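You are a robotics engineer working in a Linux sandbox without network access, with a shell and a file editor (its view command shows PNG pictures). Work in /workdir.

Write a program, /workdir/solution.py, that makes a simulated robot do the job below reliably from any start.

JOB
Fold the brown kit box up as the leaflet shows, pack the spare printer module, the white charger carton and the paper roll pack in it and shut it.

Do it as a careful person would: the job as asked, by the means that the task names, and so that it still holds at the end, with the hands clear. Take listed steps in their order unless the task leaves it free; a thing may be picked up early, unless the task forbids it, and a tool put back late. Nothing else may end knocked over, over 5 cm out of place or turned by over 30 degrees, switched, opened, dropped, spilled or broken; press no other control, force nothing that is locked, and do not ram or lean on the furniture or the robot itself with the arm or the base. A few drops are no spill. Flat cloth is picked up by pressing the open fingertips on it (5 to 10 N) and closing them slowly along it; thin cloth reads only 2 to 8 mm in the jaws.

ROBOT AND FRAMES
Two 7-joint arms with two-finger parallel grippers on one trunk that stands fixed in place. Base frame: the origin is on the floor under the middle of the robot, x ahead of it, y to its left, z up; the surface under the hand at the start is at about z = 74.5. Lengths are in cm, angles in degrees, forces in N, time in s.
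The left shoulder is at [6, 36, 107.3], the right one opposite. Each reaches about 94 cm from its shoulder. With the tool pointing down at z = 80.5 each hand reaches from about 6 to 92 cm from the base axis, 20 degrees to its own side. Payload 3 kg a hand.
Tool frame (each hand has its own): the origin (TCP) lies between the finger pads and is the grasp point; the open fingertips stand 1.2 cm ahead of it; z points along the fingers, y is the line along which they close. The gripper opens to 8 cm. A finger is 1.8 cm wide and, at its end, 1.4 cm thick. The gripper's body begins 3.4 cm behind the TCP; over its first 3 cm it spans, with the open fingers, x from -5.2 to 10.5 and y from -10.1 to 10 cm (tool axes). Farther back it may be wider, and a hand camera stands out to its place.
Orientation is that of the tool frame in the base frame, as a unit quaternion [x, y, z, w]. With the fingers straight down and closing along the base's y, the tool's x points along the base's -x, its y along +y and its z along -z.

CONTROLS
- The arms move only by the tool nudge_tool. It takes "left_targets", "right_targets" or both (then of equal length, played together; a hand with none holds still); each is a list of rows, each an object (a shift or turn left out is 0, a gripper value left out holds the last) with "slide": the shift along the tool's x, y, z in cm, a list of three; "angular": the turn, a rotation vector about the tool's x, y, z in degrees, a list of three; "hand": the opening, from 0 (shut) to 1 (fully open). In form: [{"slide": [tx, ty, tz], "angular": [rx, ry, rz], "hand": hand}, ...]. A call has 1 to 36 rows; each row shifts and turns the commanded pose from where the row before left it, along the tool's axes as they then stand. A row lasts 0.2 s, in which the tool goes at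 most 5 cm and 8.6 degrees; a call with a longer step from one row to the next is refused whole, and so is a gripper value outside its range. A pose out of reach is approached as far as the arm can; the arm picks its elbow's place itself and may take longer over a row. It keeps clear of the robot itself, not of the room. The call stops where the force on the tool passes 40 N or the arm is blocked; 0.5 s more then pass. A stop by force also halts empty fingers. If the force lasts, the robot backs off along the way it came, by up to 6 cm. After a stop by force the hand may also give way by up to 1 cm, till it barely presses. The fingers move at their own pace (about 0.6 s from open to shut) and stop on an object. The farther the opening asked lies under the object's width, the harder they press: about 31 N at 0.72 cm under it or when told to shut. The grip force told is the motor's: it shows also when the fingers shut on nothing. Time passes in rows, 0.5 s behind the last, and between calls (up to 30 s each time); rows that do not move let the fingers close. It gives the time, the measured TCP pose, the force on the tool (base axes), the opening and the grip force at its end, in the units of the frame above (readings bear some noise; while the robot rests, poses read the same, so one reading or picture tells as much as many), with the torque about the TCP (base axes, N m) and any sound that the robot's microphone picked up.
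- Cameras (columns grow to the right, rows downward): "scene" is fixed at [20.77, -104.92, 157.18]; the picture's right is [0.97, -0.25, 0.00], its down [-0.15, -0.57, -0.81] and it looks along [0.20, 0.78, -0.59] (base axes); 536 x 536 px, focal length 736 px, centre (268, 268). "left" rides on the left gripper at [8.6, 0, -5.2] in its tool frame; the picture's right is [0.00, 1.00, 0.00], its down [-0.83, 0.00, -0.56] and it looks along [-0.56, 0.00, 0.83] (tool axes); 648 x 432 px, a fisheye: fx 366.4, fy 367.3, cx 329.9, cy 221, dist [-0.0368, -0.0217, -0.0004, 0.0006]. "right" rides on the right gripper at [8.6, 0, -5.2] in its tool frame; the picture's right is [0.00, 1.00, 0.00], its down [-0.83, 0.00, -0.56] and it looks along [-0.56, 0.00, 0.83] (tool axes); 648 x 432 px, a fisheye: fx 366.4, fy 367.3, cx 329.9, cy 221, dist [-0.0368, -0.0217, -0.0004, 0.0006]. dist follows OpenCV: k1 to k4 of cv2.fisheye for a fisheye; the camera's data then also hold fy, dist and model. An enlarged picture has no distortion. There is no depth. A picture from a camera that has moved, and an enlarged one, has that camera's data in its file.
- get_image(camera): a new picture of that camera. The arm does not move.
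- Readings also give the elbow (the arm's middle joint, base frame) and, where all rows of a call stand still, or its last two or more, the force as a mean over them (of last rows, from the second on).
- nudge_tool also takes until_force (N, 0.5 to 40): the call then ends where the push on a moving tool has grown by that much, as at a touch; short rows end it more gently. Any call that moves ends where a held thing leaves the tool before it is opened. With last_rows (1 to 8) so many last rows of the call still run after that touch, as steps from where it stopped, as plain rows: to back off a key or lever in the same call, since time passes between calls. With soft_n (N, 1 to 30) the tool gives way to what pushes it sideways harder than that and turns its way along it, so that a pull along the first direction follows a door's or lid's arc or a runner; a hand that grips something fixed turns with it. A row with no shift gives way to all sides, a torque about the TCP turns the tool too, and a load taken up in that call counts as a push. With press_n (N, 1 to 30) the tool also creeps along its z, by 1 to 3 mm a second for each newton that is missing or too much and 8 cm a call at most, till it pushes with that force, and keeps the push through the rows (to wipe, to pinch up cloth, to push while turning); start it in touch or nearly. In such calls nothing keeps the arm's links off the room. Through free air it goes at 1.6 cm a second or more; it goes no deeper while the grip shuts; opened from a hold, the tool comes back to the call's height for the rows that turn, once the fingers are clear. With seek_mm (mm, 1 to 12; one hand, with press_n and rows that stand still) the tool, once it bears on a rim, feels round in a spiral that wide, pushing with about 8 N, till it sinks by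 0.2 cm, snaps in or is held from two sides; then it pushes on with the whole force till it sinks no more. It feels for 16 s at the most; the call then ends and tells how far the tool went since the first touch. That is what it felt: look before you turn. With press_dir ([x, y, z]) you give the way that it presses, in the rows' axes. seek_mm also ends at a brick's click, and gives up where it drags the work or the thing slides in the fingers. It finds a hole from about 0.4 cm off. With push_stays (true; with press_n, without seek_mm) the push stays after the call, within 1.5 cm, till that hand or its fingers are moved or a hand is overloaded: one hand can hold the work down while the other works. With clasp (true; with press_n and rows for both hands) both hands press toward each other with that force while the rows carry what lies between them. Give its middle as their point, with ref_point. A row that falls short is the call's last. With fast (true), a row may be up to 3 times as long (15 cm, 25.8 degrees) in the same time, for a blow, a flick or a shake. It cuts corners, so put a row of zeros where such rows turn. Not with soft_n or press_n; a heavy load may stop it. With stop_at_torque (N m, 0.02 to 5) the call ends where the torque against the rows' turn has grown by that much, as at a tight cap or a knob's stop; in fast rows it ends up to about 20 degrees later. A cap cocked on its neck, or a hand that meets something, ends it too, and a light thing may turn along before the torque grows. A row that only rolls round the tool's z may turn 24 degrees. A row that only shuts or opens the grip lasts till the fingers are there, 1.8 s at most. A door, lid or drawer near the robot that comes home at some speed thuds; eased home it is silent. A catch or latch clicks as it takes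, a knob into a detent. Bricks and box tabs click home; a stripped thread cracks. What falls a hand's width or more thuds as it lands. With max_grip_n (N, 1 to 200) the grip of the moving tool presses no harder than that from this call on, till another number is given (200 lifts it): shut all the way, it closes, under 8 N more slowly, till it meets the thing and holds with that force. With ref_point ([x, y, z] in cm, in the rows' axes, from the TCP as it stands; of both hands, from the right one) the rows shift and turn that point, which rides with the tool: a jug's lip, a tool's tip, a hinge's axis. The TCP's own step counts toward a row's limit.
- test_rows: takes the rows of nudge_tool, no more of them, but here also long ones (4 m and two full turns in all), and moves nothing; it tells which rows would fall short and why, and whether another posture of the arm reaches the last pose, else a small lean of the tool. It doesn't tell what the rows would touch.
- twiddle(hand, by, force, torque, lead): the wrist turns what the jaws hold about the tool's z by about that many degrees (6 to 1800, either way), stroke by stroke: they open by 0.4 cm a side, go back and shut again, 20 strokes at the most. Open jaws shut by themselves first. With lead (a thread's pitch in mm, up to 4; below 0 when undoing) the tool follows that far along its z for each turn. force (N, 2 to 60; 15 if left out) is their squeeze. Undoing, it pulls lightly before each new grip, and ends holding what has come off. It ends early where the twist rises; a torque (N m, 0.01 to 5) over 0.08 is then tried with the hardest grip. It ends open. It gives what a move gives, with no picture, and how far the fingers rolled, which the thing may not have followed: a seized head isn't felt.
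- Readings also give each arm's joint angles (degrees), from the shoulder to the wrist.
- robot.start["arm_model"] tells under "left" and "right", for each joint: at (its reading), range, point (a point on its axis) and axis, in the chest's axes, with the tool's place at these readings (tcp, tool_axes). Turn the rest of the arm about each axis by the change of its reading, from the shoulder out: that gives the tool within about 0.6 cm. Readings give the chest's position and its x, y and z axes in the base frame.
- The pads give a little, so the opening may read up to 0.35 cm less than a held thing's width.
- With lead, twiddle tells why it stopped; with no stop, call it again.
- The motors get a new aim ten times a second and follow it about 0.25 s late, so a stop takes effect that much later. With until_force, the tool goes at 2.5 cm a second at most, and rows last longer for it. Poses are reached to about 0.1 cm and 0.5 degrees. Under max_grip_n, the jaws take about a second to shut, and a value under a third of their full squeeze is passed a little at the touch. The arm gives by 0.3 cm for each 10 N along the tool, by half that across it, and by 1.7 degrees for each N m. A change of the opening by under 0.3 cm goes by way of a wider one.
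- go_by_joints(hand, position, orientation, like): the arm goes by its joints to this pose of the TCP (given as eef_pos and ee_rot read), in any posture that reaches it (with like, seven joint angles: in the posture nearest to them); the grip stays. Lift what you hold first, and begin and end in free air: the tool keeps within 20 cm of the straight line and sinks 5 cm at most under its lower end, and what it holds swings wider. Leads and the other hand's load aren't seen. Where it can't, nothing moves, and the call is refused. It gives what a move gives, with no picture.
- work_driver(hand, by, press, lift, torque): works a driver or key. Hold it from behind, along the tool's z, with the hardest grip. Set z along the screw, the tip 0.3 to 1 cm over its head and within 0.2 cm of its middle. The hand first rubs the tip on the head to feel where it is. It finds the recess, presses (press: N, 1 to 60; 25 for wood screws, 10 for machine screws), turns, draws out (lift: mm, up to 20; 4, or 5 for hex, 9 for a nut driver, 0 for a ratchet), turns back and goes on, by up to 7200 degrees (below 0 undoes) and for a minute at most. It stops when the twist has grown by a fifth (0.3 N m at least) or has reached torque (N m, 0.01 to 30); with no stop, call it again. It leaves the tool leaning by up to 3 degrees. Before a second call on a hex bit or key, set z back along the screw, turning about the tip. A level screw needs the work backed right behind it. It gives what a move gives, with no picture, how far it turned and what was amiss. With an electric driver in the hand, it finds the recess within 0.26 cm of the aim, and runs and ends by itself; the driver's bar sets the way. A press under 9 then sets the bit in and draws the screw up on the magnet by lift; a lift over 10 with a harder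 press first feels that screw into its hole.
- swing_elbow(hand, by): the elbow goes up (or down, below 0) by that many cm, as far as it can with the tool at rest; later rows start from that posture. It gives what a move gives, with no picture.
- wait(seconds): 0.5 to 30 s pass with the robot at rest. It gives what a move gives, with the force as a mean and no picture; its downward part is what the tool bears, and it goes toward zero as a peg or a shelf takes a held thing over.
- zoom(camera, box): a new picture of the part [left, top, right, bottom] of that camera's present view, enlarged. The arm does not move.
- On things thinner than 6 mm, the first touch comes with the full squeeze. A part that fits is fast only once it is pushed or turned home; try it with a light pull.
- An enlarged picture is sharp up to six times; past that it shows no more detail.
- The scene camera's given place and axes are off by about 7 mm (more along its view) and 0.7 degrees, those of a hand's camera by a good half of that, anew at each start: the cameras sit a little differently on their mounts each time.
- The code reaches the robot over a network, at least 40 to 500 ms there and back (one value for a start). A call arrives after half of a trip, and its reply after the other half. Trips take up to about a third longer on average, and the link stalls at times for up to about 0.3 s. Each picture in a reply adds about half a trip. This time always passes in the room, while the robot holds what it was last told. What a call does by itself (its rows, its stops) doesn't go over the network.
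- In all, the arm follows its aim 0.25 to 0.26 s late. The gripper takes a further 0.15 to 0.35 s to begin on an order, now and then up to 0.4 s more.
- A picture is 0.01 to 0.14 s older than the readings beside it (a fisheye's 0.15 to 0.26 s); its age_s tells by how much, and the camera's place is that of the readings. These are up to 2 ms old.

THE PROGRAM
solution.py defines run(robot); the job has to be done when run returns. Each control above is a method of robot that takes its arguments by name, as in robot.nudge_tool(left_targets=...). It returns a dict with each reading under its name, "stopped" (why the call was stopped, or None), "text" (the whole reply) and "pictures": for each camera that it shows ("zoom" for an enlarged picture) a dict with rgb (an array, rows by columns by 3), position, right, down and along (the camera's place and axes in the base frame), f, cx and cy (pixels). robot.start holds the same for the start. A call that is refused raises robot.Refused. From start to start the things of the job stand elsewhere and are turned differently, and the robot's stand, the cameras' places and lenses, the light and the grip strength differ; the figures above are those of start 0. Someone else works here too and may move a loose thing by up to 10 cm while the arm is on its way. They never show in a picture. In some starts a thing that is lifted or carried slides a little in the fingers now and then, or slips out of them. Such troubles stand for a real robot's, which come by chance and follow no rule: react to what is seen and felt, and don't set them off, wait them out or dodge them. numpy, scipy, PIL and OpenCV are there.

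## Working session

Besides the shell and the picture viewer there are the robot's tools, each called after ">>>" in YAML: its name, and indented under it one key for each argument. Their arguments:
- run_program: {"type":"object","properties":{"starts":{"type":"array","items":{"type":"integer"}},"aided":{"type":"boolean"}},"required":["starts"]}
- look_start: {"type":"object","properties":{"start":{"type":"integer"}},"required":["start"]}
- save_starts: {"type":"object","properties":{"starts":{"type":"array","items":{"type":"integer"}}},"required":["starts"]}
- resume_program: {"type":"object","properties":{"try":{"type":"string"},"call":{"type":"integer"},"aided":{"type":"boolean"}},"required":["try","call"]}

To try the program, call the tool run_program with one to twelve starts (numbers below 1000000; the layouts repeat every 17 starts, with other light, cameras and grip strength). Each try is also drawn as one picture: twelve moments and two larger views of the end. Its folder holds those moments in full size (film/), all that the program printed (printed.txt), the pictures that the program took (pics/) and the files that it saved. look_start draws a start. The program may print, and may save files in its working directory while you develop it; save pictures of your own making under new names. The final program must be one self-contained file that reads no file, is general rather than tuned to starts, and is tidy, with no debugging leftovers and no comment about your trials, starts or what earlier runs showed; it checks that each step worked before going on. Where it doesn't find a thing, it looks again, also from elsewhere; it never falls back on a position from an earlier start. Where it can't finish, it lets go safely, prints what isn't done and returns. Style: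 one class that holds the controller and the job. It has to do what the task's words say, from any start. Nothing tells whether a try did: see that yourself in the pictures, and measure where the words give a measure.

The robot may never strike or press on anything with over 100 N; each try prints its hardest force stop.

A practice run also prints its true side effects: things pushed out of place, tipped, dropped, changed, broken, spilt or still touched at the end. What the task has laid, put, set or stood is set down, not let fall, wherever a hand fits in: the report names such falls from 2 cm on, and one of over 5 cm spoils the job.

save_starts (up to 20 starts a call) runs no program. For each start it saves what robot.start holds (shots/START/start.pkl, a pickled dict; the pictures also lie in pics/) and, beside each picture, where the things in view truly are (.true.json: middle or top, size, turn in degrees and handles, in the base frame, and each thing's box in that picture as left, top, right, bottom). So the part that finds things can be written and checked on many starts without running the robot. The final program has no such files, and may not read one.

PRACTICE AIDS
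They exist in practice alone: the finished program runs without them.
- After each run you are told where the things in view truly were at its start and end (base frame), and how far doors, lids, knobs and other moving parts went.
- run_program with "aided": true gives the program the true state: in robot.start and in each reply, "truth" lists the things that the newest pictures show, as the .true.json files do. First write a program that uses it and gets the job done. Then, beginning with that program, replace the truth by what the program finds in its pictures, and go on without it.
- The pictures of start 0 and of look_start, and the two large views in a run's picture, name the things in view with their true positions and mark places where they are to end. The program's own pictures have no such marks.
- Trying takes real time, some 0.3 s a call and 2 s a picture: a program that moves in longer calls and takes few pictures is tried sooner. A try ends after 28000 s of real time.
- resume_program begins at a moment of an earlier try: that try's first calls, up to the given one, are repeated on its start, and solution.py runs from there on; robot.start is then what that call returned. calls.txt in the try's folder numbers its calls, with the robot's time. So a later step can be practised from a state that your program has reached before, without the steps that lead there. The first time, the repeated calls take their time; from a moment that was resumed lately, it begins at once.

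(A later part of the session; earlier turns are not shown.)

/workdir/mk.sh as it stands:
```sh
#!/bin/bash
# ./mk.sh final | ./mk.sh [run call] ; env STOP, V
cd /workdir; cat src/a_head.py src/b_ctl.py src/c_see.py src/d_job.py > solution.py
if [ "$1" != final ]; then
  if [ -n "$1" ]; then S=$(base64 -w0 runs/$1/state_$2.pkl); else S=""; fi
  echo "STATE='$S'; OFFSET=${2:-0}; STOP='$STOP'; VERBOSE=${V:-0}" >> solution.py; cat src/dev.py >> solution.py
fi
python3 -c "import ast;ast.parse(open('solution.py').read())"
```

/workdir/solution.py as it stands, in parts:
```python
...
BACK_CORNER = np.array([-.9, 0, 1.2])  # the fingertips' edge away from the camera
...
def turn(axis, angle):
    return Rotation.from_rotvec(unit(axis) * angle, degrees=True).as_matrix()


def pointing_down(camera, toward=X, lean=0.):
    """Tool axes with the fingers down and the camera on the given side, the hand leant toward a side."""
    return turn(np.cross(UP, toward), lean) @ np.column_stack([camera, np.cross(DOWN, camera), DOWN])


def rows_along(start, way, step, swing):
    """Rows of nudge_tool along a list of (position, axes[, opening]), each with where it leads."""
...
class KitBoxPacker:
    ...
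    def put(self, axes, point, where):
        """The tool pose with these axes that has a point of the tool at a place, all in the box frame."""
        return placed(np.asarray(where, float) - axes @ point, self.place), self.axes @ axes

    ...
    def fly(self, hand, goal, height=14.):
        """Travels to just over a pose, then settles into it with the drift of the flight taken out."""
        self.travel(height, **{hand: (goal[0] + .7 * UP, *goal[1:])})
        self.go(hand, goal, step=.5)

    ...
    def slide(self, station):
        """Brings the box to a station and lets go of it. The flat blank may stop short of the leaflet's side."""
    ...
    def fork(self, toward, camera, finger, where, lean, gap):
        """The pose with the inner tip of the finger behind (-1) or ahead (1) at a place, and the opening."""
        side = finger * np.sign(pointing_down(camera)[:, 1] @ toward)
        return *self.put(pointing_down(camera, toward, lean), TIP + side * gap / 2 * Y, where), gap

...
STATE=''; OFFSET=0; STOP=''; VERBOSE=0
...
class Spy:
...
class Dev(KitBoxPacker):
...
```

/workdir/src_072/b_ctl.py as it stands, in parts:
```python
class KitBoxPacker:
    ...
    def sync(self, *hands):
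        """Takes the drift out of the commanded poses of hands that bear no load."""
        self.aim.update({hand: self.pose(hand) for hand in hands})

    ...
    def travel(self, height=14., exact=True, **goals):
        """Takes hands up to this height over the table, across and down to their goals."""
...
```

View /workdir/runs/073_start22/film.png

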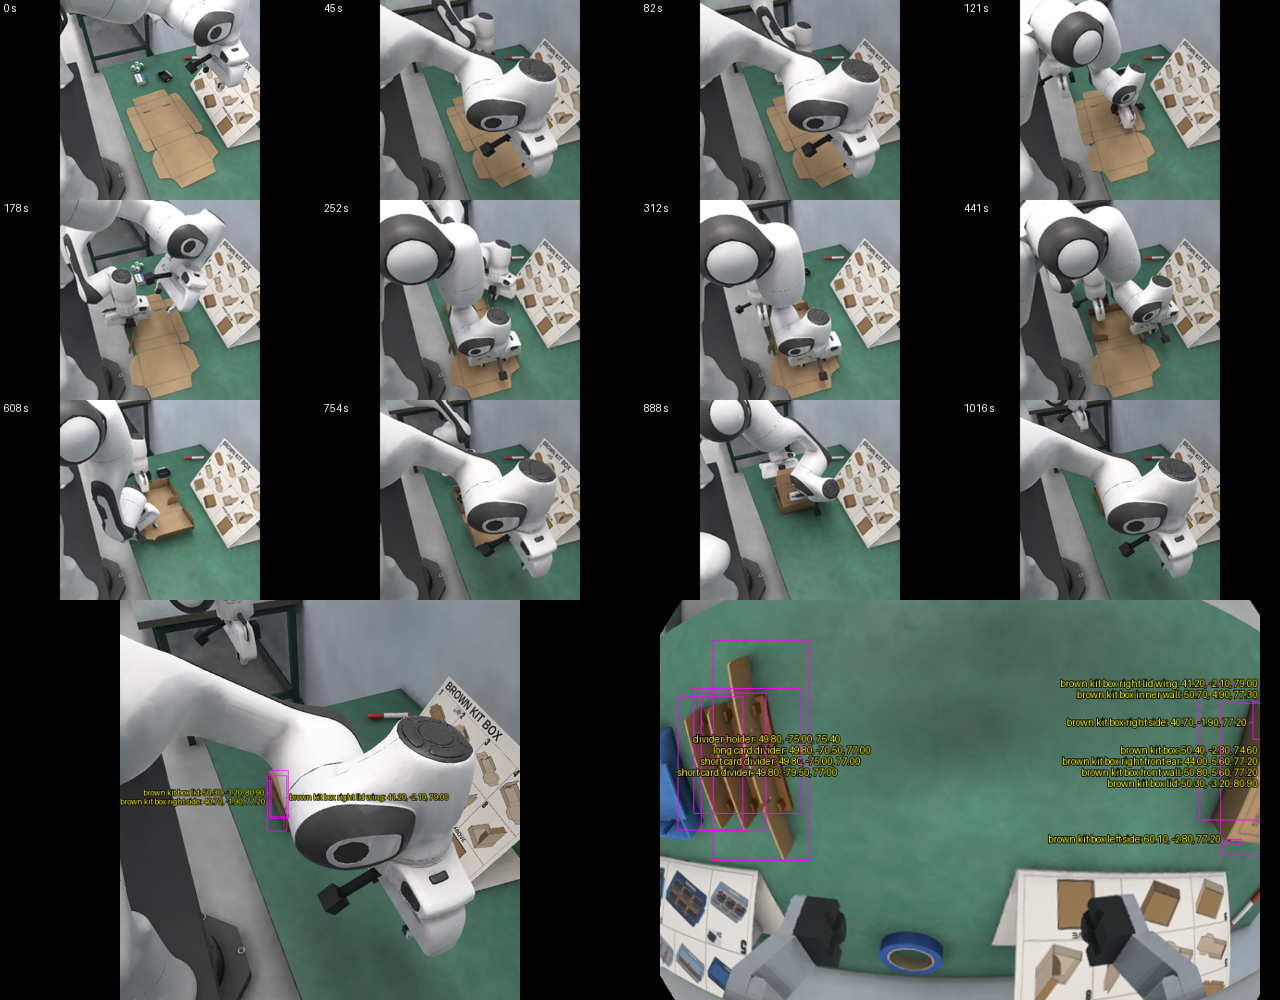

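```bash
cd /workdir; cat > f.sh <<'E'
#!/bin/bash
sed -e 's/fw=90 //; s/[lr][fb]e=\(8[4-9]\|9[01]\) //g; s/[lr]s=\(89\|9[01]\) //g; s/wt=[89][0-9]//; s/iw=[89][0-9] //; s/:[0-9]*<[a-z_]*:[0-9]*//; s/STOP stopped in row \([0-9]*\) (\([lr]\)[a-z]* hand): the force on the tool changed[^!M]*/touch\2\1 /; s/  */ /g' | cut -c1-${W:-200}
E
chmod +x f.sh; sed -n '/== fold the near side/,/== fold the far side/p' runs/073_start31/log.txt | ./f.sh | head -60
```

```text
== fold the near side at 13
#14 30 drag l[-10.77 15.54 2.2 ] F[ 0.8 -0.5 -0.3] o0.0 r[ 10.69 -29.53 2.31] F[0.2 0.5 0. ] o0.0 box[0.1 0.1 0.1] 0 
#15 32 lead:932<<genexpr>:939 l[-11.13 15.93 1.8 ] F[-0.3 -0.4 -0.5] o0.0 r[ 10.69 -29.53 1.99] F[ 0.1 -0.3 -0.3] o0.0 box[0.1 0.1 0.1] 0 
#16 33 lead:932<<genexpr>:939 l[-11.15 15.96 1.47] F[-0.3 -0.4 0.6] o0.0 r[ 10.68 -29.52 1.61] F[-0.1 0.3 0. ] o0.0 box[0.1 0.1 0.1] 0 
#17 34 lead:932<<genexpr>:939 l[-10.58 15.4 1.31] F[ 0.1 0.3 -0.7] o0.0 r[ 10.07 -28.97 1.64] F[ 0.6 -0.4 0.6] o0.0 box[0.1 0.1 0.1] 0 
#18 37 lead:932<<genexpr>:942 l[-10.65 15.41 1.37] F[ 0.2 0.3 -0.4] o0.0 r[ 10.18 -28.88 1.67] F[0.3 0.6 2.2] o0.0 box[0.5 0.8 0.1] 2 
#19 39 lead:932<<genexpr>:942 l[-10.62 15.38 1.43] F[-0.4 2.6 -0.3] o0.0 r[ 10.1 -28.87 1.69] F[3.1 0.8 5.8] o0.0 box[1.1 1.2 0.2] 4 rfe=1
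#20 41 lead:932<<genexpr>:942 l[-10.3 16.88 1.35] F[0.1 0.7 0.4] o0.0 r[ 12.35 -26.45 1.67] F[-0.7 -0. -0.3] o0.0 box[2. 3.2 0.2] 8 touchr5 
#21 43 drag l[-11.05 17.69 2.65] F[-0.9 0.6 0.1] o0.0 r[ 13.06 -27.16 2.91] F[-0.1 -0.1 -0.2] o0.0 box[2. 3.2 0.2] 8 
#22 47 look l[-0.16 36.94 26.26] F[-0.2 0.3 0.3] o0.0 r[ 2.05 -6.88 29.32] F[-0.5 0.3 0.6] o8.0 box[2. 3.2 0.2] 8 
#23 0 shoot 
 locate True [45.41 -4.04 5.47] share 1.00 
#24 50 drag l[-11.41 15.99 2.02] F[-0.7 0.5 -0.3] o0.0 r[ 10.96 -29.73 2.34] F[ 0.4 -0.1 -0.4] o0.02 box[0.1 0. 0.2] 1 
#25 52 lead:932<<genexpr>:939 l[-11.04 15.72 1.8 ] F[-0.1 0.9 -0.7] o0.0 r[ 10.78 -29.37 1.79] F[ 0.1 -0.1 0.6] o0.02 box[0.1 0. 0.2] 1 
#26 53 lead:932<<genexpr>:939 l[-11.09 15.66 1.6 ] F[-0.5 -1.2 -0.4] o0.0 r[ 10.87 -29.29 1.53] F[-0.1 -0.2 0.7] o0.02 box[0.1 0. 0.2] 1 
#27 54 lead:932<<genexpr>:939 l[-10.35 15.01 1.47] F[ 0.5 -0.6 -0.1] o0.0 r[ 10.08 -28.65 1.39] F[-0.1 -0.2 0.3] o0.02 box[-0. 0. 0.2] -0 
#28 57 lead:932<<genexpr>:942 l[-10.29 15.11 1.53] F[ 0.1 -0. -0.1] o0.0 r[ 10.19 -28.66 1.53] F[0.7 2. 3. ] o0.02 box[1. 1.2 0.2] 2 
#29 58 lead:932<<genexpr>:942 l[-10.11 16.31 1.5 ] F[-0.7 0.4 2.9] o0.0 r[ 12.5 -26.44 1.53] F[-3.3 0.7 3.6] o0.02 box[2. 3.2 0.2] 5 touchr5 
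#30 61 drag l[-10.9 17.16 2.54] F[-0.1 -0.3 -0.1] o0.0 r[ 13.4 -27.3 2.5] F[ 0.7 -0.2 0. ] o0.02 box[2.2 2.9 0.2] 6 
#31 64 look l[ 0.36 38.49 26.21] F[0.2 0.4 0.2] o0.0 r[ 2.01 -6.46 29.31] F[-0.4 0.3 0.3] o7.96 box[2.2 2.9 0.2] 6 
#32 0 shoot 
 locate True [44.74 -5.94 2.62] share 1.00 
#33 68 drag l[-11.05 15.72 2.49] F[-0.5 -0.2 -0.9] o0.0 r[ 10.82 -29.8 2.39] F[-0.6 0.5 -0.3] o0.0 box[0.1 0. 0.2] 0 
#34 69 lead:932<<genexpr>:939 l[-11.18 15.86 1.74] F[ 0.9 -0.2 0.3] o0.0 r[ 10.97 -29.37 1.68] F[ 0.6 0.1 -0.6] o0.0 box[0.1 0. 0.2] 0 
#35 70 lead:932<<genexpr>:939 l[-11.32 15.93 1.43] F[-0.6 0.3 -0.3] o0.0 r[ 10.95 -29.37 1.45] F[ 0.2 -0.5 -0.4] o0.0 box[0.1 0. 0.2] 0 
#36 71 lead:932<<genexpr>:939 l[-10.75 15.37 1.25] F[-0.3 0.2 0.9] o0.0 r[ 10.38 -28.74 1.22] F[ 0. 0.3 -0.2] o0.0 box[0.1 0. 0.2] 0 
#37 74 lead:932<<genexpr>:942 l[-10.77 15.26 1.34] F[0.9 0.5 1.3] o0.0 r[ 10.32 -28.69 1.29] F[ 1.4 -1.3 0.9] o0.0 box[0.4 0.5 0.2] 0 
#38 77 lead:932<<genexpr>:942 l[-10.85 15.27 1.42] F[0. 0.9 0.2] o0.0 r[ 10.3 -28.73 1.37] F[ 0.1 -0.3 0. ] o0.0 box[0.4 0.5 0.1] 1 rfe=1
#39 79 lead:932<<genexpr>:942 l[-10.77 15.15 1.35] F[-0.3 1.3 -0.4] o0.0 r[ 10.36 -28.69 1.38] F[ 0.5 -0.4 0.5] o0.0 box[0.3 0.4 0.1] 1 
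#40 82 drag l[-11.57 16.05 2.46] F[ 0. -0.3 0.5] o0.0 r[ 11.08 -29.53 2.54] F[-1.3 1. -0.5] o0.0 box[0.3 0.4 0.1] 1 
#41 85 look l[-3.06 42.01 25.93] F[0.4 0.3 0.1] o0.0 r[ 1.91 -6.69 29.22] F[-0.6 0.6 0.2] o7.99 box[0.3 0.4 0.1] 1 
#42 0 shoot 
 locate True [ 40.39 -11.68 -8.12] share 0.99 
#43 88 drag l[-10.87 15.87 2.77] F[ 0. -0.3 -0.1] o0.0 r[ 11.05 -29.37 2.21] F[0.7 0.3 0.8] o0.01 box[ 0. -0. 0.1] 0 
#44 90 lead:932<<genexpr>:939 l[-11.03 15.75 1.53] F[ 0.3 -0.2 -0.3] o0.0 r[ 10.93 -29.34 1.73] F[0.1 0.1 0.3] o0.01 box[ 0. -0. 0.1] 0 
#45 91 lead:932<<genexpr>:939 l[-11.16 15.76 1.23] F[-0.2 0.4 0.4] o0.0 r[ 10.92 -29.44 1.45] F[ 0.7 0.8 -0.6] o0.01 box[ 0. -0. 0.1] 0 
#46 92 lead:932<<genexpr>:939 l[-10.96 15.62 1.24] F[ 0.8 -0.3 1.3] o0.0 r[ 10.67 -29.18 1.46] F[ 0.2 -0.1 0.2] o0.01 box[ 0. -0. 0.1] 0 touchl3 
#47 94 drag l[-11.68 16.31 2.42] F[-0.1 0.1 0. ] o0.0 r[ 11.35 -30.02 2.59] F[ 0.4 -0. -0.3] o0.01 box[ 0. -0. 0.1] 0 
#48 98 look l[-2.33 41.63 25.7 ] F[ 0.3 0.5 -0. ] o0.0 r[ 1.97 -6.9 29.06] F[-0.2 0.3 0.6] o7.98 box[ 0. -0. 0.1] 0 
#49 0 shoot 
 locate True [ 40.4 -11.68 -8.13] share 1.00 
 TROUBLE "solution.py", line 994, in fold_side | "solution.py", line 909, in slide | raise RuntimeError('the blank does not slide to its station') | RuntimeError: the blank does not slide to its stati
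#50 101 let_go l[-2.39 41.77 26.1 ] F[-0.2 -0.2 -0.2] o0.0 r[ 8.36 -34.93 26.24] F[ 0.4 -0.6 0. ] o7.98 box[ 0. -0. 0.1] 0 
#51 104 look l[-2.23 41.76 25.97] F[-0.2 0.2 0.4] o0.0 r[ 2.21 -7.19 29.05] F[-0.5 0.5 0.3] o7.98 box[ 0. -0. 0.1] 0 
#52 0 shoot 
 locate True [ 40.38 -11.67 -8.07] share 0.99 ns=6
#53 108 drag l[-11.33 15.58 2.66] F[-0.5 0.4 0.8] o0.0 r[ 11.02 -29.15 2.28] F[ 1.1 0.2 -0.8] o0.01 box[ 0. -0. 0.1] 0 
#54 109 lead:932<<genexpr>:939 l[-10.96 15.89 1.63] F[ 0.4 -0.7 0.4] o0.0 r[ 11. -29.61 1.67] F[ 0.7 -0.7 -0.4] o0.01 box[ 0. -0. 0.1] 0 
#55 110 lead:932<<genexpr>:939 l[-11. 15.86 1.32] F[ 0.1 -0.4 -0.2] o0.0 r[ 10.98 -29.59 1.44] F[-0.6 0. 0.7] o0.01 box[ 0. -0. 0.1] 0 
#56 111 lead:932<<genexpr>:939 l[-10.18 15.26 1.33] F[ 0.4 0.3 -0.2] o0.0 r[ 10.41 -28.98 1.32] F[ 1. 0. -0.3] o0.01 box[ 0. -0. 0.1] 0 
#57 114 lead:932<<genexpr>:942 l[-10.39 15.26 1.37] F[-0.3 -0.3 1.7] o0.0 r[ 10.4 -29.09 1.45] F[-0.7 -1.1 0.7] o0.01 box[-1. -1.1 0.2] -3 
#58 116 drag l[-11. 16.21 2.52] F[ 0.8 -0.7 0.9] o0.0 r[ 11.17 -29.88 2.64] F[-0.2 -0.2 0.1] o0.01 box[-1. -1.1 0.2] -3 
#59 119 look l[-1.37 40.04 25.62] F[-0.1 0.7 0.1] o0.0 r[ 1.96 -7.33 29.09] F[-0.6 0.3 0.3] o7.97 box[-1. -1.1 0.2] -3 
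#60 0 shoot 
 locate True [ 40.91 -10.96 -8.18] share 1.00 ns=6
#61 126 fold_side l[-16.67 11.14 12.43] F[-1. -0.5 0.7] o0.0 r[ 6.53 -5.1 12.24] F[-0.8 -0. 0.2] o7.97 box[-0. -0. 0.2] 0 
#62 128 pin r[ 4.39 -4.34 3.33] F[ 0.4 -0.5 0.3] o4.8 box[-0. -0. 0.2] 0 
#63 129 pin r[ 4.48 -4.61 2.52] F[-0.8 -0.3 -0.1] o4.8 box[-0. -0. 0.2] 0 
#64 131 touch_down r[ 4.48 -4.55 1.71] F[-0.2 0.4 0. ] o4.8 box[-0. -0. 0.1] 0 touchr4 
#65 133 press_down r[ 4.48 -4.55 1.67] F[-5.7 -3.6 20.1] o4.8 box[-0. -0. 0.1] 0 
```

```bash
cd /workdir; grep -n 'fold_front_wall\|pin\b\|press_down' runs/073_start34/joints.txt | sed -n 1,200p | awk -F: '$1>130' | grep -A12 '#15[5-9]\|#16[0-3]' | head -14 | cut -c1-220; grep '#16[0-3] \|#20[0-9] ' runs/073_start34/log.txt | ./f.sh; echo; grep 'fold_front_wall' runs/073_start33/joints.txt | head -6 | cut -c1-220;  grep 'fold_front_wall' runs/073_start34/joints.txt | sed -n '4,9p' | cut -c1-220
```

```text
137:#158 fold_front_wall:1072 l [ 43 -10  82] q[ 24  32  26 124  -5  17 -49] e[ 26  24 130] r [ 44 -26  76] q[ 24  21  -5 153  17   6  10] e[ 24 -29 134]
138:#159 fold_front_wall:1077 l [44 -1 83] q[  8  25  32 137   0  14 -60] e[ 25  29 133] r [ 44 -26  76] q[ 24  21  -5 153  17   6  10] e[ 24 -29 134]
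139:#160 fold_front_wall:1079 l [44  1 88] q[ -2  16  41 139   6  21 -66] e[ 21  31 136] r [ 44 -26  76] q[ 24  21  -5 153  17   6  10] e[ 24 -29 134]
140:#161 fold_front_wall:1080 l [41  3 83] q[  8  19  35 145  34  10   0] e[ 22  29 135] r [ 44 -26  76] q[ 24  21  -5 153  17   6  10] e[ 24 -29 134]
141:#162 fold_front_wall:1080 l [42  2 82] q[  9  21  33 143  33  10   0] e[ 23  29 134] r [ 44 -26  76] q[ 24  21  -5 154  17   6  10] e[ 24 -29 134]
142:#163 fold_front_wall:1081 l [40 -9 80] q[ 30  30  22 131  23  10  19] e[ 24  22 131] r [ 44 -26  76] q[ 24  21  -5 153  17   6  10] e[ 24 -29 134]
143:#164 unpin:364 l [40 -9 80] q[ 30  30  22 131  22  10  19] e[ 24  22 131] r [ 44 -26  76] q[ 24  21  -5 153  17   6  10] e[ 23 -29 134]
145:#166 unpin:364 l [40 -9 80] q[ 30  30  22 131  22  10  19] e[ 24  22 131] r [ 44 -26  76] q[ 25  20  -6 154  16   7  10] e[ 23 -29 134]
149:#171 pin:349 l [ 44  30 100] q[  5 -24   4 154   2  50   8] e[  1  36 140] r [ 44 -26  78] q[ 29  17 -10 155  18   9   8] e[ 22 -29 135]
150:#172 pin:349 l [ 44  30 100] q[  6 -24   4 154   2  50   8] e[  1  36 140] r [ 44 -26  77] q[ 28  19  -9 154  19   8   8] e[ 22 -29 135]
152:#174 press_down:359 l [ 44  30 100] q[  6 -24   4 154   2  50   8] e[  1  36 140] r [ 44 -26  76] q[ 25  20  -6 154  20   6   6] e[ 23 -29 134]
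153:#175 fold_front_wall:1080 l [41  2 83] q[ 26  17  19 142  48  14  -9] e[ 20  26 136] r [ 44 -26  76] q[ 25  20  -6 154  20   6   6] e[ 23 -29 134]
154:#176 fold_front_wall:1080 l [41  2 82] q[ 26  18  19 142  48  14 -10] e[ 20  26 135] r [ 44 -26  76] q[ 25  20  -6 154  20   6   6] e[ 23 -29 134]
155:#177 fold_front_wall:1081 l [40 -8 82] q[ 38  25  15 132  38  13   7] e[ 21  22 132] r [ 44 -26  76] q[ 25  20  -6 154  20   6   6] e[ 23 -29 134]
#160 369 fold_front_wall l[-0.16 16.97 13.01] F[ 0.3 0.9 -0.3] o2.0 box[ 0. -0.2 0.1] -0 fw=47 iw=2 lbe=-27 rbe=-23 wt=36
#161 373 fold_front_wall l[-3.69 18.08 8.27] F[-0.5 0.3 1. ] o4.27 box[ 0. -0.2 0.1] -0 fw=47 iw=2 lbe=-27 rbe=-23 wt=36
#162 374 fold_front_wall l[-3.11 17.93 7.6 ] F[ 0.6 1. -0.3] o4.27 box[ 0. -0.2 0.1] -0 fw=47 iw=2 lbe=-27 rbe=-23 wt=36
#163 379 fold_front_wall l[-2.99 6.68 5.81] F[0.5 0.5 3.3] o4.27 box[ 0.1 -0.2 0.1] -0 iw=9 lbe=-27 rbe=-23 !!left hand OOR: row 22 (row 22: the arm would meet the other arm; short by 0.3 cm and 3.0 d
#200 453 pin r[ 2.99 -10.06 3.17] F[ 0.3 -1.3 0.2] o8.02 box[-0. -0.2 0.2] -1 fw=51 iw=2 lbe=-27 rbe=-23 wt=46
#201 454 pin r[ 3.18 -9.96 2.3 ] F[-0.6 0.7 0. ] o8.02 box[-0. -0.2 0.2] -1 fw=51 iw=2 lbe=-27 rbe=-23 wt=46
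#202 456 touch_down r[ 3.08 -9.86 1.55] F[-0.3 -0.4 0.3] o8.02 box[-0. -0.2 0.1] -1 fw=51 iw=2 lbe=-27 rbe=-23 wt=46 touchr4 
#203 458 press_down r[ 3.1 -9.84 1.5 ] F[-5.2 -2.7 18.5] o7.95 box[-0. -0.2 0.1] -1 fw=51 iw=2 lbe=-27 rbe=-23 wt=46
#204 461 fold_front_wall l[-3.44 17.78 8.23] F[ 0.3 -0.2 0.7] o4.29 box[-0. -0.2 0.1] -1 fw=51 iw=2 lbe=-27 rbe=-23 wt=46
#205 462 fold_front_wall l[-3.3 17.92 7.7 ] F[-0. 0.1 -0.1] o4.29 box[-0. -0.2 0.1] -1 fw=51 iw=2 lbe=-27 rbe=-23 wt=46
#206 468 fold_front_wall l[-3.27 6.21 3.41] F[-0.2 -3.1 2.2] o4.34 box[-0. -0.2 0.1] -1 iw=38 lbe=-27 rbe=-23 
#207 470 press_down r[ 3.12 -9.84 1.53] F[-1.8 -1.2 5.8] o8.01 box[-0. -0.2 0.1] -1 iw=38 lbe=-27 rbe=-23 
#208 472 fold_front_wall l[-3.26 6.6 2.95] F[-0.6 -1.9 4. ] o3.38 box[-0. -0.2 0.1] -1 iw=51 lbe=-27 rbe=-23 
#209 474 fold_front_wall l[-3.21 6.82 2.77] F[-1.7 -4.5 9.2] o2.42 box[ 0. -0.1 0.1] -1 iw=60 lbe=-27 rbe=-23 

#152 fold_front_wall:1072 l [ 43 -11  82] q[ 17  35  32 123 -16  18 -41] e[ 27  25 129] r [ 44 -26  76] q[ 10  20   2 155 -11   5  30] e[ 25 -32 134]
#153 fold_front_wall:1077 l [44 -1 82] q[  1  28  38 135 -12  16 -52] e[ 27  31 132] r [ 44 -26  76] q[ 10  20   2 155 -11   5  30] e[ 24 -33 134]
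#154 fold_front_wall:1079 l [45  1 87] q[-11  20  49 138  -5  22 -58] e[ 23  33 135] r [ 44 -26  76] q[ 10  20   2 155 -11   5  30] e[ 24 -32 134]
#155 fold_front_wall:1080 l [41  2 83] q[  1  21  40 144  24  10   6] e[ 23  30 134] r [ 44 -26  76] q[ 10  20   2 155 -11   5  30] e[ 24 -32 134]
#156 fold_front_wall:1080 l [41  2 82] q[  3  22  38 144  23   9   7] e[ 24  30 134] r [ 44 -26  76] q[ 10  20   2 155 -11   5  30] e[ 24 -32 134]
#157 fold_front_wall:1081 l [ 40 -10  78] q[ 53  32   1 122  -1  26  46] e[ 20  17 130] r [ 44 -26  76] q[ 10  20   2 155 -11   5  30] e[ 24 -32 134]
#161 fold_front_wall:1080 l [41  3 83] q[  8  19  35 145  34  10   0] e[ 22  29 135] r [ 44 -26  76] q[ 24  21  -5 153  17   6  10] e[ 24 -29 134]
#162 fold_front_wall:1080 l [42  2 82] q[  9  21  33 143  33  10   0] e[ 23  29 134] r [ 44 -26  76] q[ 24  21  -5 154  17   6  10] e[ 24 -29 134]
#163 fold_front_wall:1081 l [40 -9 80] q[ 30  30  22 131  23  10  19] e[ 24  22 131] r [ 44 -26  76] q[ 24  21  -5 153  17   6  10] e[ 24 -29 134]
#175 fold_front_wall:1080 l [41  2 83] q[ 26  17  19 142  48  14  -9] e[ 20  26 136] r [ 44 -26  76] q[ 25  20  -6 154  20   6   6] e[ 23 -29 134]
#176 fold_front_wall:1080 l [41  2 82] q[ 26  18  19 142  48  14 -10] e[ 20  26 135] r [ 44 -26  76] q[ 25  20  -6 154  20   6   6] e[ 23 -29 134]
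#177 fold_front_wall:1081 l [40 -8 82] q[ 38  25  15 132  38  13   7] e[ 21  22 132] r [ 44 -26  76] q[ 25  20  -6 154  20   6   6] e[ 23 -29 134]
```

```bash
cd /workdir; for d in runs/07[123]_start*; do n=$(grep -m1 'fold_front_wall.*o4\.[23].* box' $d/log.txt | cut -d' ' -f1 | tr -d '#'); echo -n "${d:5} "; grep "^#$((n+2)) " $d/joints.txt | cut -d' ' -f3- | sed 's/  */ /g'; done; grep '^#206 ' runs/073_start34/joints.txt; grep -h 'stations\|near side.: array' runs/073_start34/log.txt | cut -c1-900 | tail -1 | sed 's/.*{.near side/near side/'; cat kin.py | head -40
```

```text
071_start13 l [ 39 -10 78] q[ 53 32 1 123 -1 25 47] e[ 20 17 130] r [ 43 -26 76] q[ 11 20 2 156 -10 4 30] e[ 24 -32 134]
071_start15 l [ 40 -10 78] q[ 53 32 0 123 0 25 45] e[ 20 17 130] r [ 44 -26 76] q[ 9 20 3 155 -12 5 32] e[ 24 -33 134]
071_start16 l [ 40 -10 78] q[ 52 33 1 122 -1 25 46] e[ 21 17 129] r [ 44 -26 76] q[ 9 20 3 155 -13 5 33] e[ 24 -33 134]
071_start6 l [ 40 -10 78] q[ 52 32 1 122 -1 26 46] e[ 20 17 130] r [ 44 -26 76] q[ 5 20 5 154 -20 6 38] e[ 25 -34 134]
072_start17 l [ 39 -10 78] q[ 57 32 -3 123 4 25 43] e[ 19 16 130] r [ 44 -26 76] q[ 20 20 -3 155 10 5 15] e[ 24 -30 134]
072_start19 l [40 -9 78] q[ 55 32 -1 123 2 25 45] e[ 20 17 130] r [ 44 -26 76] q[ 5 20 5 154 -20 6 38] e[ 25 -34 134]
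072_start20 l [ 42 -10 78] q[ 54 34 -2 119 4 27 41] e[ 20 16 129] r [ 46 -26 76] q[ 2 22 7 151 -20 8 37] e[ 26 -35 134]
072_start22 l [ 40 -10 78] q[ 54 32 0 122 0 25 46] e[ 20 17 130] r [ 44 -26 76] q[ 9 20 3 154 -11 5 30] e[ 24 -33 134]
072_start29 l [ 40 -10 78] q[ 57 32 -3 122 5 25 42] e[ 19 16 129] r [ 44 -26 76] q[ 21 20 -3 155 12 5 14] e[ 24 -30 134]
072_start30 l [ 39 -10 78] q[ 54 32 0 122 0 25 46] e[ 20 17 130] r [ 43 -26 76] q[ 10 20 2 156 -10 5 30] e[ 24 -32 134]
073_start22 l [40 -9 78] q[ 52 32 1 123 0 25 46] e[ 20 17 130] r [ 44 -26 76] q[ 7 20 4 154 -16 6 34] e[ 25 -33 134]
073_start31 l [ 38 -10 78] q[ 53 31 2 124 -2 25 48] e[ 20 17 130] r [ 43 -27 76] q[ 2 20 6 155 -26 5 42] e[ 24 -35 134]
073_start32 l [ 40 -10 78] q[ 52 32 1 122 -1 26 46] e[ 21 17 130] r [ 44 -27 76] q[ 9 20 3 154 -12 5 30] e[ 24 -33 134]
073_start33 l [ 40 -10 78] q[ 53 32 1 122 -1 26 46] e[ 20 17 130] r [ 44 -26 76] q[ 10 20 2 155 -11 5 30] e[ 24 -32 134]
073_start34 l [40 -9 80] q[ 30 30 22 131 23 10 19] e[ 24 22 131] r [ 44 -26 76] q[ 24 21 -5 153 17 6 10] e[ 24 -29 134]
073_start35 l [ 40 -10 78] q[ 54 32 0 122 0 25 46] e[ 20 17 130] r [ 44 -26 76] q[ 10 20 2 155 -11 5 31] e[ 24 -33 134]
#206 fold_front_wall:1081 l [ 39 -10  78] q[ 75  35 -19 120  23  28  32] e[ 15  13 129] r [ 44 -27  76] q[  5  20   4 154 -16   6  31] e[ 25 -34 134]
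near side': array([ 42., -10.,  -5.]), 'far side': array([ 42., -16.,  -8.]), 'far front ear': array([ 39.25, -16.  ,  -8.  ]), 'walls': array([ 42., -16.,  -8.]), 'far back ear': array([ 42., -16.,  -8.]), 'far wing': array([43., -8., -5.]), 'lid': array([50., -2., -5.])}
import numpy as np, pickle, re
from scipy.spatial.transform import Rotation as Rot
M=pickle.load(open('/workdir/shots/0/start.pkl','rb'))['arm_model']
def fk(h,q):
    m=M[h]; R=np.eye(3); t=np.zeros(3); P=[]; A=[]
    for a,p,ax,x in zip(m['at'],m['point'],m['axis'],q):
        p=np.array(p); ax=np.array(ax); P.append(R@p+t); A.append(R@ax)
        Q=Rot.from_rotvec(ax/np.linalg.norm(ax)*(x-a),degrees=True).as_matrix()
        t=R@(p-Q@p)+t; R=R@Q
    P.append(R@np.array(m['tcp'])+t)
    return np.array(P)+[0,0,107.3],np.array(A),R@np.array(m['tool_axes']).T
def seg(a,b,c,d):
    s=np.linspace(0,1,40)[:,None]; p=a+s*(b-a); q=c+s*(d-c); D=np.linalg.norm(p[:,None]-q[None],axis=2); i=np.unravel_index(D.argmin(),D.shape); return D.min(),s[i[0],0],s[i[1],0]
if __name__=='__main__':
    import sys
    for f in sys.argv[1:]:
        for b in open(f).read().split('--- ')[1:]:
            if 'meet the other' not in b: continue
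            q={h:eval(re.search(h+r'_joint angles: (.*)',b).group(1)) for h in ('left','right')}
            K={h:fk(h,q[h]) for h in q}
            print(b.split('\n')[0],re.search(r'(\w+) hand out',b).group(1),K['left'][0][-1].round(1),K['right'][0][-1].round(1))
            S={h:dict(fore=(P[3],P[4]),wr=(P[4],P[6]),hand=(P[6],P[7])) for h,(P,_,_) in K.items()}
            print('   ',*[f"{a}-{b}:{seg(*x,*y)[0]:.1f}({seg(*x,*y)[1]:.1f},{seg(*x,*y)[2]:.1f})" for a,x in S['left'].items() for b,y in S['right'].items() if seg(*x,*y)[0]<24])
```

```bash
cd /workdir; grep '== fold and' runs/073_start34/log.txt; cat > x.sh <<'E'
#!/bin/bash
# ./x.sh RUN CALL file : dev build whose job is the function exp(job) of the file
./mk.sh $1 $2; cat $3 >> solution.py; cat >> solution.py <<'F'
def run(robot):
    global FIRST
    spy=Spy(robot); job=spy.owner=Dev(spy)
    state,FIRST=pickle.loads(base64.b64decode(STATE)); job.__dict__.update(state)
    exp(job)
F
E
chmod +x x.sh; cat > x1.py <<'E'
def exp(s):
    def astride(y, z, lean, gap=4.3, d=0): return s.fork(Y, -X, -1, (-3.3, y-d, z), lean, gap)
    s.slide('walls')
    for spot,axes in (((4,-10),pointing_down(-X,Y,.5)),((4,-11.5),pointing_down(-X,Y,.5)),((4,-10),turn(Y,10)@pointing_down(-X,Y,.5)),((4.5,-11.3),turn(Y,10)@pointing_down(-X,Y,.5))):
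        s.fly('right',(*s.put(axes,BACK_CORNER,(*spot,.6)),8.),1.)
        s.fly('left', astride(15.5, 7.2, 20), 13.)
        out=[]
        for d in (0,1,2,3,4,5,6):
            rows=rows_along(s.aim['left'],[astride(*st,d=d) for st in ((11, 8, 20), (8, 8.4, 20), (6.5, 7.7, 20), (5.2, 6.6, 20), (4.3, 5.4, 20), (4.1, 4.2, 12), (4, 2.8, 5),(4, 2, 0),(4,1,0))],1.,8)
            r=s.robot.test_rows(left_targets=[x[0] for x in rows])
            out.append(r['text'].count('meet'))
        print(spot,out,np.round(s.reply['left_joint angles']),np.round(s.reply['right_joint angles']))
    print(r['text'][:600])
E
./x.sh 073_start34 $(grep '== fold and' runs/073_start34/log.txt | awk '{print $NF}') x1.py
```

```text
== fold and lock the front wall at 145
```

>>> resume_program:
  try: "073_start34"
  call: 145
  aided: true

```text
start 34: the program ran to its end; ended at 370 s after 44 calls; force stops 0; side effects: none; picture: runs/074_start34/film.png
truly, at the start (base frame, cm): brown kit box middle [42.0, -9.6, 74.6], turned 175.0 degrees; spare printer module middle [67.0, 12.7, 76.1], turned 109.0 degrees; brown kit box inside top [42.0, -9.8, 74.8], turned 175.0 degrees; white charger carton middle [32.3, 21.2, 75.9], turned -143.0 degrees; paper roll pack middle [46.4, 25.9, 76.0], turned 125.0 degrees; leaflet middle [75.0, -16.0, 87.8], turned -83.0 degrees; brown kit box left side middle [54.2, -10.7, 74.6], turned to 0.0 degrees (shut 90.0, open 0.0); brown kit box left back ear middle [53.3, -21.1, 74.6], turned to 0.0 degrees (shut 90.0, open 0.0); brown kit box left front ear middle [55.1, -0.2, 74.6], turned to -0.0 degrees (shut 90.0, open 0.0); brown kit box left lid wing middle [51.4, -31.3, 74.6], turned to 0.0 degrees (shut 90.0, open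 0.0); brown kit box back wall middle [41.1, -20.1, 74.6], turned to -0.0 degrees (shut 90.0, open 0.0); brown kit box lid middle [40.3, -30.0, 74.6], turned to 0.0 degrees (shut 90.0, open 0.0); brown kit box front wall middle [43.0, 0.8, 74.6], turned to -0.0 degrees (shut 90.0, open 0.0); brown kit box wall top middle [43.2, 3.7, 74.6], turned to -0.0 degrees (shut 90.0, open 0.0); brown kit box inner wall middle [43.4, 6.5, 74.6], turned to -0.0 degrees (shut 90.0, open 0.0); marker pen middle [81.8, 22.0, 75.4], turned 160.0 degrees
truly, at the end (base frame, cm): brown kit box middle [42.3, -16.0, 74.7], turned 172.0 degrees; spare printer module middle [73.1, 18.1, 76.1], turned 179.0 degrees; brown kit box inside top [42.3, -16.1, 74.8], turned 172.0 degrees; white charger carton middle [32.3, 21.2, 75.9], turned -143.0 degrees; paper roll pack middle [46.4, 25.9, 76.0], turned 125.0 degrees; brown kit box back wall middle [40.8, -26.3, 74.7], turned to -0.0 degrees (shut 90.0, open 0.0); brown kit box left back ear middle [51.7, -27.5, 77.2], turned to -27.5 degrees (shut 90.0, open 0.0); brown kit box inner wall middle [44.6, 0.1, 74.7], turned to 0.0 degrees (shut 90.0, open 0.0); brown kit box wall top middle [44.2, -2.7, 74.7], turned to 0.0 degrees (shut 90.0, open 0.0); brown kit box lid middle [39.4, -36.2, 74.6], turned to 0.0 degrees (shut 90.0, open 0.0); brown kit box front wall middle [43.8, -5.6, 74.7], turned to 0.0 degrees (shut 90.0, open 0.0); brown kit box right front ear middle [36.7, -7.5, 77.2], turned to 89.1 degrees (shut 90.0, open 0.0); brown kit box left lid wing middle [50.4, -38.1, 74.7], turned to 0.2 degrees (shut 90.0, open 0.0); brown kit box left side middle [51.8, -17.3, 77.2], turned to 90.6 degrees (shut 90.0, open 0.0); brown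 kit box right back ear middle [30.2, -24.5, 77.2], turned to -23.3 degrees (shut 90.0, open 0.0); brown kit box left front ear middle [50.0, -9.3, 77.2], turned to 87.2 degrees (shut 90.0, open 0.0)
truly, parts that move: brown kit box left side turns from 90 (shut) to 0 (open) degrees: 0 at the start, 0 to 153 on the way, 90.6 at the end; brown kit box left back ear turns from 90 (shut) to 0 (open) degrees: 0 at the start, -52.7 to 0.2 on the way, -27.5 at the end; brown kit box left front ear turns from 90 (shut) to 0 (open) degrees: -0 at the start, -52.8 to 152.6 on the way, 87.2 at the end; brown kit box left lid wing turns from 90 (shut) to 0 (open) degrees: 0 at the start, 0 to 0.2 on the way, 0.2 at the end; brown kit box back wall turns from 90 (shut) to 0 (open) degrees: -0 at the start, -0 to 0.1 on the way, -0 at the end; brown kit box lid turns from 90 (shut) to 0 (open) degrees: 0 at the start, -0.1 to 0 on the way, 0 at the end; brown kit box front wall turns from 90 (shut) to 0 (open) degrees: -0 at the start, -0 to 0.1 on the way, 0 at the end; brown kit box wall top turns from 90 (shut) to 0 (open) degrees: -0 at the start, -0 to -0 on the way, 0 at the end
(4, -10) [1, 1, 1, 1, 1, 1, 1] [ 29.  18.  16. 142.  51.  14. -13.] [ 28.  20.  -8. 154.  21.   7.   7.]
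(4, -11.5) [0, 1, 1, 1, 1, 1, 1] [ 28.  18.  16. 141.  51.  15. -13.] [ 26.  20.  -9. 154.  20.   7.   6.]
(4, -10) [1, 1, 1, 1, 1, 1, 1] [ 28.  18.  16. 141.  51.  14. -13.] [ 26.  20. -10. 148.  18.  22.   6.]
(4.5, -11.3) [0, 1, 1, 1, 1, 1, 1] [ 31.  18.  14. 141.  51.  15. -13.] [ 25.  20. -10. 148.  18.  23.   5.]
left hand would fall short: row 12, 13, 14, 15, 16, 17, 18, 19, 20, 21, 22, 23, 24, 25, 26 (row 12: the arm would meet the other arm; short by 0.7 cm and 0.0 degrees; no clear posture reaches the last pose from here; it does with the tool turned by [-30.0, 4.0, 0.0] degrees about the base axes)
```

```bash
cd /workdir; cat > x1.py <<'E'
def exp(s):
    def astride(y, z, lean, gap=4.3, d=0): return s.fork(Y, -X, -1, (-3.3, y-d, z), lean, gap)
    def posture(hand,like):
        position,axes=s.aim[hand]
        s.reply=s.robot.go_by_joints(hand=hand, position=position.tolist(), orientation=Rotation.from_matrix(axes).as_quat().tolist(),like=like); s.sync(hand)
    def margin():
        out=[]
        for d in (0,1,2,3,4,6):
            rows=rows_along(s.aim['left'],[astride(*st,d=d) for st in ((11, 8, 20), (8, 8.4, 20), (6.5, 7.7, 20), (5.2, 6.6, 20), (4.3, 5.4, 20), (4.1, 4.2, 12), (4, 2.8, 5),(4, 2, 0),(4,1,0))],1.,8)
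            r=s.robot.test_rows(left_targets=[x[0] for x in rows])
            out.append(r['text'].count('meet'))
        print(out,np.round(s.reply['left_joint angles']),np.round(s.reply['right_joint angles']),np.round(s.reply['right_elbow']))
    axes=pointing_down(-X,Y,.5)
    s.fly('left', astride(15.5, 7.2, 20), 13.)
    for like in ([10,20,2,155,-11,5,30],[-5,20,10,155,-35,8,50],[-25,20,20,155,-60,12,70]):
        s.travel(right=(*s.put(axes,BACK_CORNER,(4,-11,14)),8.)); posture('right',like)
        s.fly('right',(*s.put(axes,BACK_CORNER,(4,-11,.6)),8.),1.)
        margin()
    for like in ([1,21,40,144,24,10,6],[50,20,0,144,60,15,-20]):
        s.travel(left=astride(15.5, 16, 20)); posture('left',like)
        s.fly('left', astride(15.5, 7.2, 20), 13.)
        margin()
E
./x.sh 073_start34 145 x1.py
```

```text
(no output)
```

>>> resume_program:
  try: "073_start34"
  call: 145

```text
start 34: the program ran to its end; ended at 382 s after 52 calls; force stops 0; side effects: none; picture: runs/075_start34/film.png
truly, at the start (base frame, cm): brown kit box middle [42.0, -9.6, 74.6], turned 175.0 degrees; spare printer module middle [67.0, 12.7, 76.1], turned 109.0 degrees; brown kit box inside top [42.0, -9.8, 74.8], turned 175.0 degrees; white charger carton middle [32.3, 21.2, 75.9], turned -143.0 degrees; paper roll pack middle [46.4, 25.9, 76.0], turned 125.0 degrees; leaflet middle [75.0, -16.0, 87.8], turned -83.0 degrees; brown kit box left side middle [54.2, -10.7, 74.6], turned to 0.0 degrees (shut 90.0, open 0.0); brown kit box left back ear middle [53.3, -21.1, 74.6], turned to 0.0 degrees (shut 90.0, open 0.0); brown kit box left front ear middle [55.1, -0.2, 74.6], turned to -0.0 degrees (shut 90.0, open 0.0); brown kit box left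 lid wing middle [51.4, -31.3, 74.6], turned to 0.0 degrees (shut 90.0, open 0.0); brown kit box back wall middle [41.1, -20.1, 74.6], turned to -0.0 degrees (shut 90.0, open 0.0); brown kit box lid middle [40.3, -30.0, 74.6], turned to 0.0 degrees (shut 90.0, open 0.0); brown kit box front wall middle [43.0, 0.8, 74.6], turned to -0.0 degrees (shut 90.0, open 0.0); brown kit box wall top middle [43.2, 3.7, 74.6], turned to -0.0 degrees (shut 90.0, open 0.0); brown kit box inner wall middle [43.4, 6.5, 74.6], turned to -0.0 degrees (shut 90.0, open 0.0); marker pen middle [81.8, 22.0, 75.4], turned 160.0 degrees
truly, at the end (base frame, cm): brown kit box middle [42.3, -16.0, 74.7], turned 172.0 degrees; spare printer module middle [73.1, 18.1, 76.1], turned 179.0 degrees; brown kit box inside top [42.3, -16.1, 74.8], turned 172.0 degrees; white charger carton middle [32.3, 21.2, 75.9], turned -143.0 degrees; paper roll pack middle [46.4, 25.9, 76.0], turned 125.0 degrees; brown kit box back wall middle [40.8, -26.3, 74.7], turned to -0.0 degrees (shut 90.0, open 0.0); brown kit box left back ear middle [51.7, -27.5, 77.2], turned to -27.5 degrees (shut 90.0, open 0.0); brown kit box inner wall middle [44.6, 0.1, 74.7], turned to 0.0 degrees (shut 90.0, open 0.0); brown kit box wall top middle [44.2, -2.7, 74.7], turned to 0.0 degrees (shut 90.0, open 0.0); brown kit box lid middle [39.4, -36.2, 74.6], turned to 0.0 degrees (shut 90.0, open 0.0); brown kit box front wall middle [43.8, -5.6, 74.7], turned to 0.0 degrees (shut 90.0, open 0.0); brown kit box right front ear middle [36.7, -7.5, 77.2], turned to 89.1 degrees (shut 90.0, open 0.0); brown kit box left side middle [51.8, -17.3, 77.2], turned to 90.6 degrees (shut 90.0, open 0.0); brown kit box left lid wing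 middle [50.4, -38.1, 74.7], turned to 0.2 degrees (shut 90.0, open 0.0); brown kit box right back ear middle [30.2, -24.5, 77.2], turned to -23.3 degrees (shut 90.0, open 0.0); brown kit box left front ear middle [50.0, -9.3, 77.2], turned to 87.2 degrees (shut 90.0, open 0.0)
truly, parts that move: brown kit box left side turns from 90 (shut) to 0 (open) degrees: 0 at the start, 0 to 90.6 on the way, 90.6 at the end; brown kit box left back ear turns from 90 (shut) to 0 (open) degrees: 0 at the start, -27.5 to 0 on the way, -27.5 at the end; brown kit box left front ear turns from 90 (shut) to 0 (open) degrees: -0 at the start, -0 to 87.2 on the way, 87.2 at the end; brown kit box left lid wing turns from 90 (shut) to 0 (open) degrees: 0 at the start, 0 to 0.2 on the way, 0.2 at the end; brown kit box back wall turns from 90 (shut) to 0 (open) degrees: -0 at the start, -0 to -0 on the way, -0 at the end; brown kit box lid turns from 90 (shut) to 0 (open) degrees: 0 at the start, 0 to 0 on the way, 0 at the end; brown kit box front wall turns from 90 (shut) to 0 (open) degrees: -0 at the start, -0 to -0 on the way, 0 at the end; brown kit box wall top turns from 90 (shut) to 0 (open) degrees: -0 at the start, -0 to -0 on the way, 0 at the end
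[0, 0, 0, 0, 1, 1] [ 28.  18.  17. 142.  52.  14. -14.] [ 17.  19.  -3. 155.   1.   6.  21.] [ 24. -31. 134.]
[0, 0, 1, 1, 1, 1] [ 28.  18.  17. 142.  52.  14. -14.] [ 19.  19.  -3. 155.   8.   6.  15.] [ 23. -31. 134.]
[0, 0, 0, 1, 1, 1] [ 28.  18.  17. 142.  52.  14. -14.] [ 19.  19.  -4. 155.   9.   6.  15.] [ 23. -30. 134.]
[0, 0, 0, 1, 1, 1] [  0.  22.  40. 145.  22.   8.   8.] [ 19.  19.  -4. 155.   9.   6.  15.] [ 23. -31. 134.]
[0, 0, 0, 1, 1, 1] [ 55.  18. -10. 140.  64.  20. -22.] [ 19.  19.  -4. 155.   9.   6.  15.] [ 23. -31. 135.]
```

```bash
cd /workdir; grep -v 'margin' runs/075_start34/joints.txt | sed 's/  */ /g' | cut -c1-200 | head -16; echo; sed -n '/^#13[5-9] /,/^#150 /p' runs/073_start34/joints.txt | sed 's/ l \[.* r \[/ r [/; s/  */ /g'; echo;  sed -n '/^#194 /,/^#201 /p' runs/073_start34/joints.txt | sed 's/ l \[.* r \[/ r [/; s/  */ /g'
```

```text
#146 exp:1515 l [42 2 83] q[ 30 17 15 142 49 16 -11] e[ 19 26 135] r [ 43 -23 104] q[ 32 -6 -16 129 6 86 14] e[ 11 -36 140]
#147 exp:1515 l [41 2 82] q[ 28 18 17 142 52 14 -14] e[ 20 26 135] r [ 43 -23 104] q[ 32 -6 -16 129 6 86 14] e[ 11 -36 140]
#148 exp:1517 l [41 2 82] q[ 28 18 16 142 52 14 -14] e[ 20 26 135] r [ 44 -27 90] q[ 27 -8 -15 158 -4 30 24] e[ 10 -36 140]
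#149 posture:1506 l [41 2 82] q[ 28 18 16 142 52 14 -14] e[ 20 26 135] r [ 44 -27 90] q[ 21 -8 -8 158 -3 30 23] e[ 10 -36 140]
#150 exp:1518 l [41 2 82] q[ 28 18 17 142 52 14 -14] e[ 20 26 135] r [ 44 -27 77] q[ 15 17 -2 156 2 7 20] e[ 23 -32 135]
#151 exp:1518 l [41 2 82] q[ 28 18 17 142 52 14 -14] e[ 20 26 135] r [ 44 -27 76] q[ 17 19 -3 155 1 6 21] e[ 24 -31 134]
#158 exp:1517 l [41 2 82] q[ 28 18 17 142 52 14 -14] e[ 20 26 135] r [ 44 -27 90] q[ 18 -7 -5 157 -3 30 23] e[ 10 -36 140]
#159 posture:1506 l [41 2 82] q[ 28 18 17 142 52 14 -14] e[ 20 26 135] r [ 44 -27 90] q[ 24 -7 -11 157 -4 30 24] e[ 10 -36 140]
#160 exp:1518 l [41 2 82] q[ 28 18 17 142 52 14 -14] e[ 20 26 135] r [ 44 -27 77] q[ 20 18 -4 156 8 7 16] e[ 22 -31 135]
#161 exp:1518 l [41 2 82] q[ 28 18 17 142 52 14 -14] e[ 20 26 135] r [ 44 -27 76] q[ 19 19 -3 155 8 6 15] e[ 23 -31 134]
#168 exp:1517 l [41 2 82] q[ 28 18 17 142 52 14 -14] e[ 20 26 135] r [ 44 -27 90] q[ 22 -7 -10 158 -3 30 23] e[ 11 -36 140]
#169 posture:1506 l [41 2 82] q[ 28 18 17 142 52 14 -14] e[ 20 26 135] r [ 44 -27 90] q[ 22 -7 -10 158 -3 30 23] e[ 11 -36 140]
#170 exp:1518 l [41 2 82] q[ 28 18 17 142 52 14 -14] e[ 20 26 135] r [ 44 -27 77] q[ 20 18 -4 155 8 7 15] e[ 23 -31 135]
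#171 exp:1518 l [41 2 82] q[ 28 18 17 142 52 14 -14] e[ 20 26 135] r [ 44 -27 76] q[ 19 19 -4 155 9 6 15] e[ 23 -30 134]
#178 exp:1521 l [41 2 91] q[ 30 3 12 145 39 25 0] e[ 14 29 138] r [ 44 -27 76] q[ 19 19 -4 155 9 6 15] e[ 23 -30 134]
#179 posture:1506 l [41 2 91] q[ -5 5 47 145 34 24 3] e[ 15 31 138] r [ 44 -27 76] q[ 19 19 -4 155 9 6 15] e[ 23 -30 134]

#135 swing_ear:1021 r [ 43 -37 76] q[ 16 20 -9 156 35 6 -111] e[ 24 -32 134]
#136 swing_ear:1022 r [ 43 -37 76] q[ 16 20 -9 156 35 6 -111] e[ 24 -32 134]
#137 swing_ear:1022 r [ 43 -37 76] q[ 16 20 -9 156 35 6 -111] e[ 24 -32 134]
#138 swing_ear:1023 r [ 43 -37 76] q[ 16 20 -9 156 35 6 -111] e[ 24 -32 134]
#139 fold_front_ear:1039 r [ 43 -37 76] q[ 16 20 -9 156 35 6 -111] e[ 24 -32 134]
#140 fold_front_ear:1040 r [ 43 -37 76] q[ 16 20 -9 156 35 6 -111] e[ 24 -32 134]
#141 fold_front_ear:1042 r [ 43 -37 76] q[ 16 20 -9 156 35 6 -111] e[ 24 -32 134]
#142 fold_front_ear:1043 r [ 43 -37 76] q[ 16 20 -9 156 35 6 -111] e[ 24 -32 134]
#143 unpin:364 r [ 43 -37 76] q[ 17 19 -10 156 34 6 -110] e[ 24 -32 135]
#144 look:683 r [ 43 -23 104] q[ 32 -6 -16 129 6 86 14] e[ 11 -36 140]
#146 pin:349 r [ 44 -26 78] q[ 27 17 -9 155 15 9 12] e[ 22 -29 135]
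#147 pin:349 r [ 44 -26 77] q[ 26 19 -8 154 16 8 11] e[ 22 -29 135]
#148 touch_down:353 r [ 44 -26 76] q[ 24 20 -6 154 16 7 10] e[ 23 -29 134]
#149 press_down:359 r [ 44 -26 76] q[ 24 21 -5 154 17 6 10] e[ 24 -29 134]
#150 peel:966 r [ 44 -26 76] q[ 24 21 -5 154 17 6 10] e[ 24 -29 134]

#194 unpin:364 r [ 44 -27 76] q[ 27 20 -8 154 21 7 5] e[ 23 -29 134]
#195 let_go:383 r [ 44 -27 81] q[ 36 10 -19 157 11 14 13] e[ 18 -30 137]
#196 let_go:384 r [ 44 -48 101] q[ 21 -27 -38 151 -20 53 -1] e[ 0 -44 138]
#197 look:683 r [ 43 -24 104] q[ 38 -7 -23 129 5 86 14] e[ 11 -36 140]
#198 untwist:337 r [ 43 -24 104] q[ 2 -6 12 129 8 86 11] e[ 10 -34 140]
#200 pin:349 r [ 44 -27 78] q[ 4 16 6 156 -15 8 30] e[ 23 -34 135]
#201 pin:349 r [ 44 -27 77] q[ 5 18 5 155 -16 7 31] e[ 24 -34 134]
```

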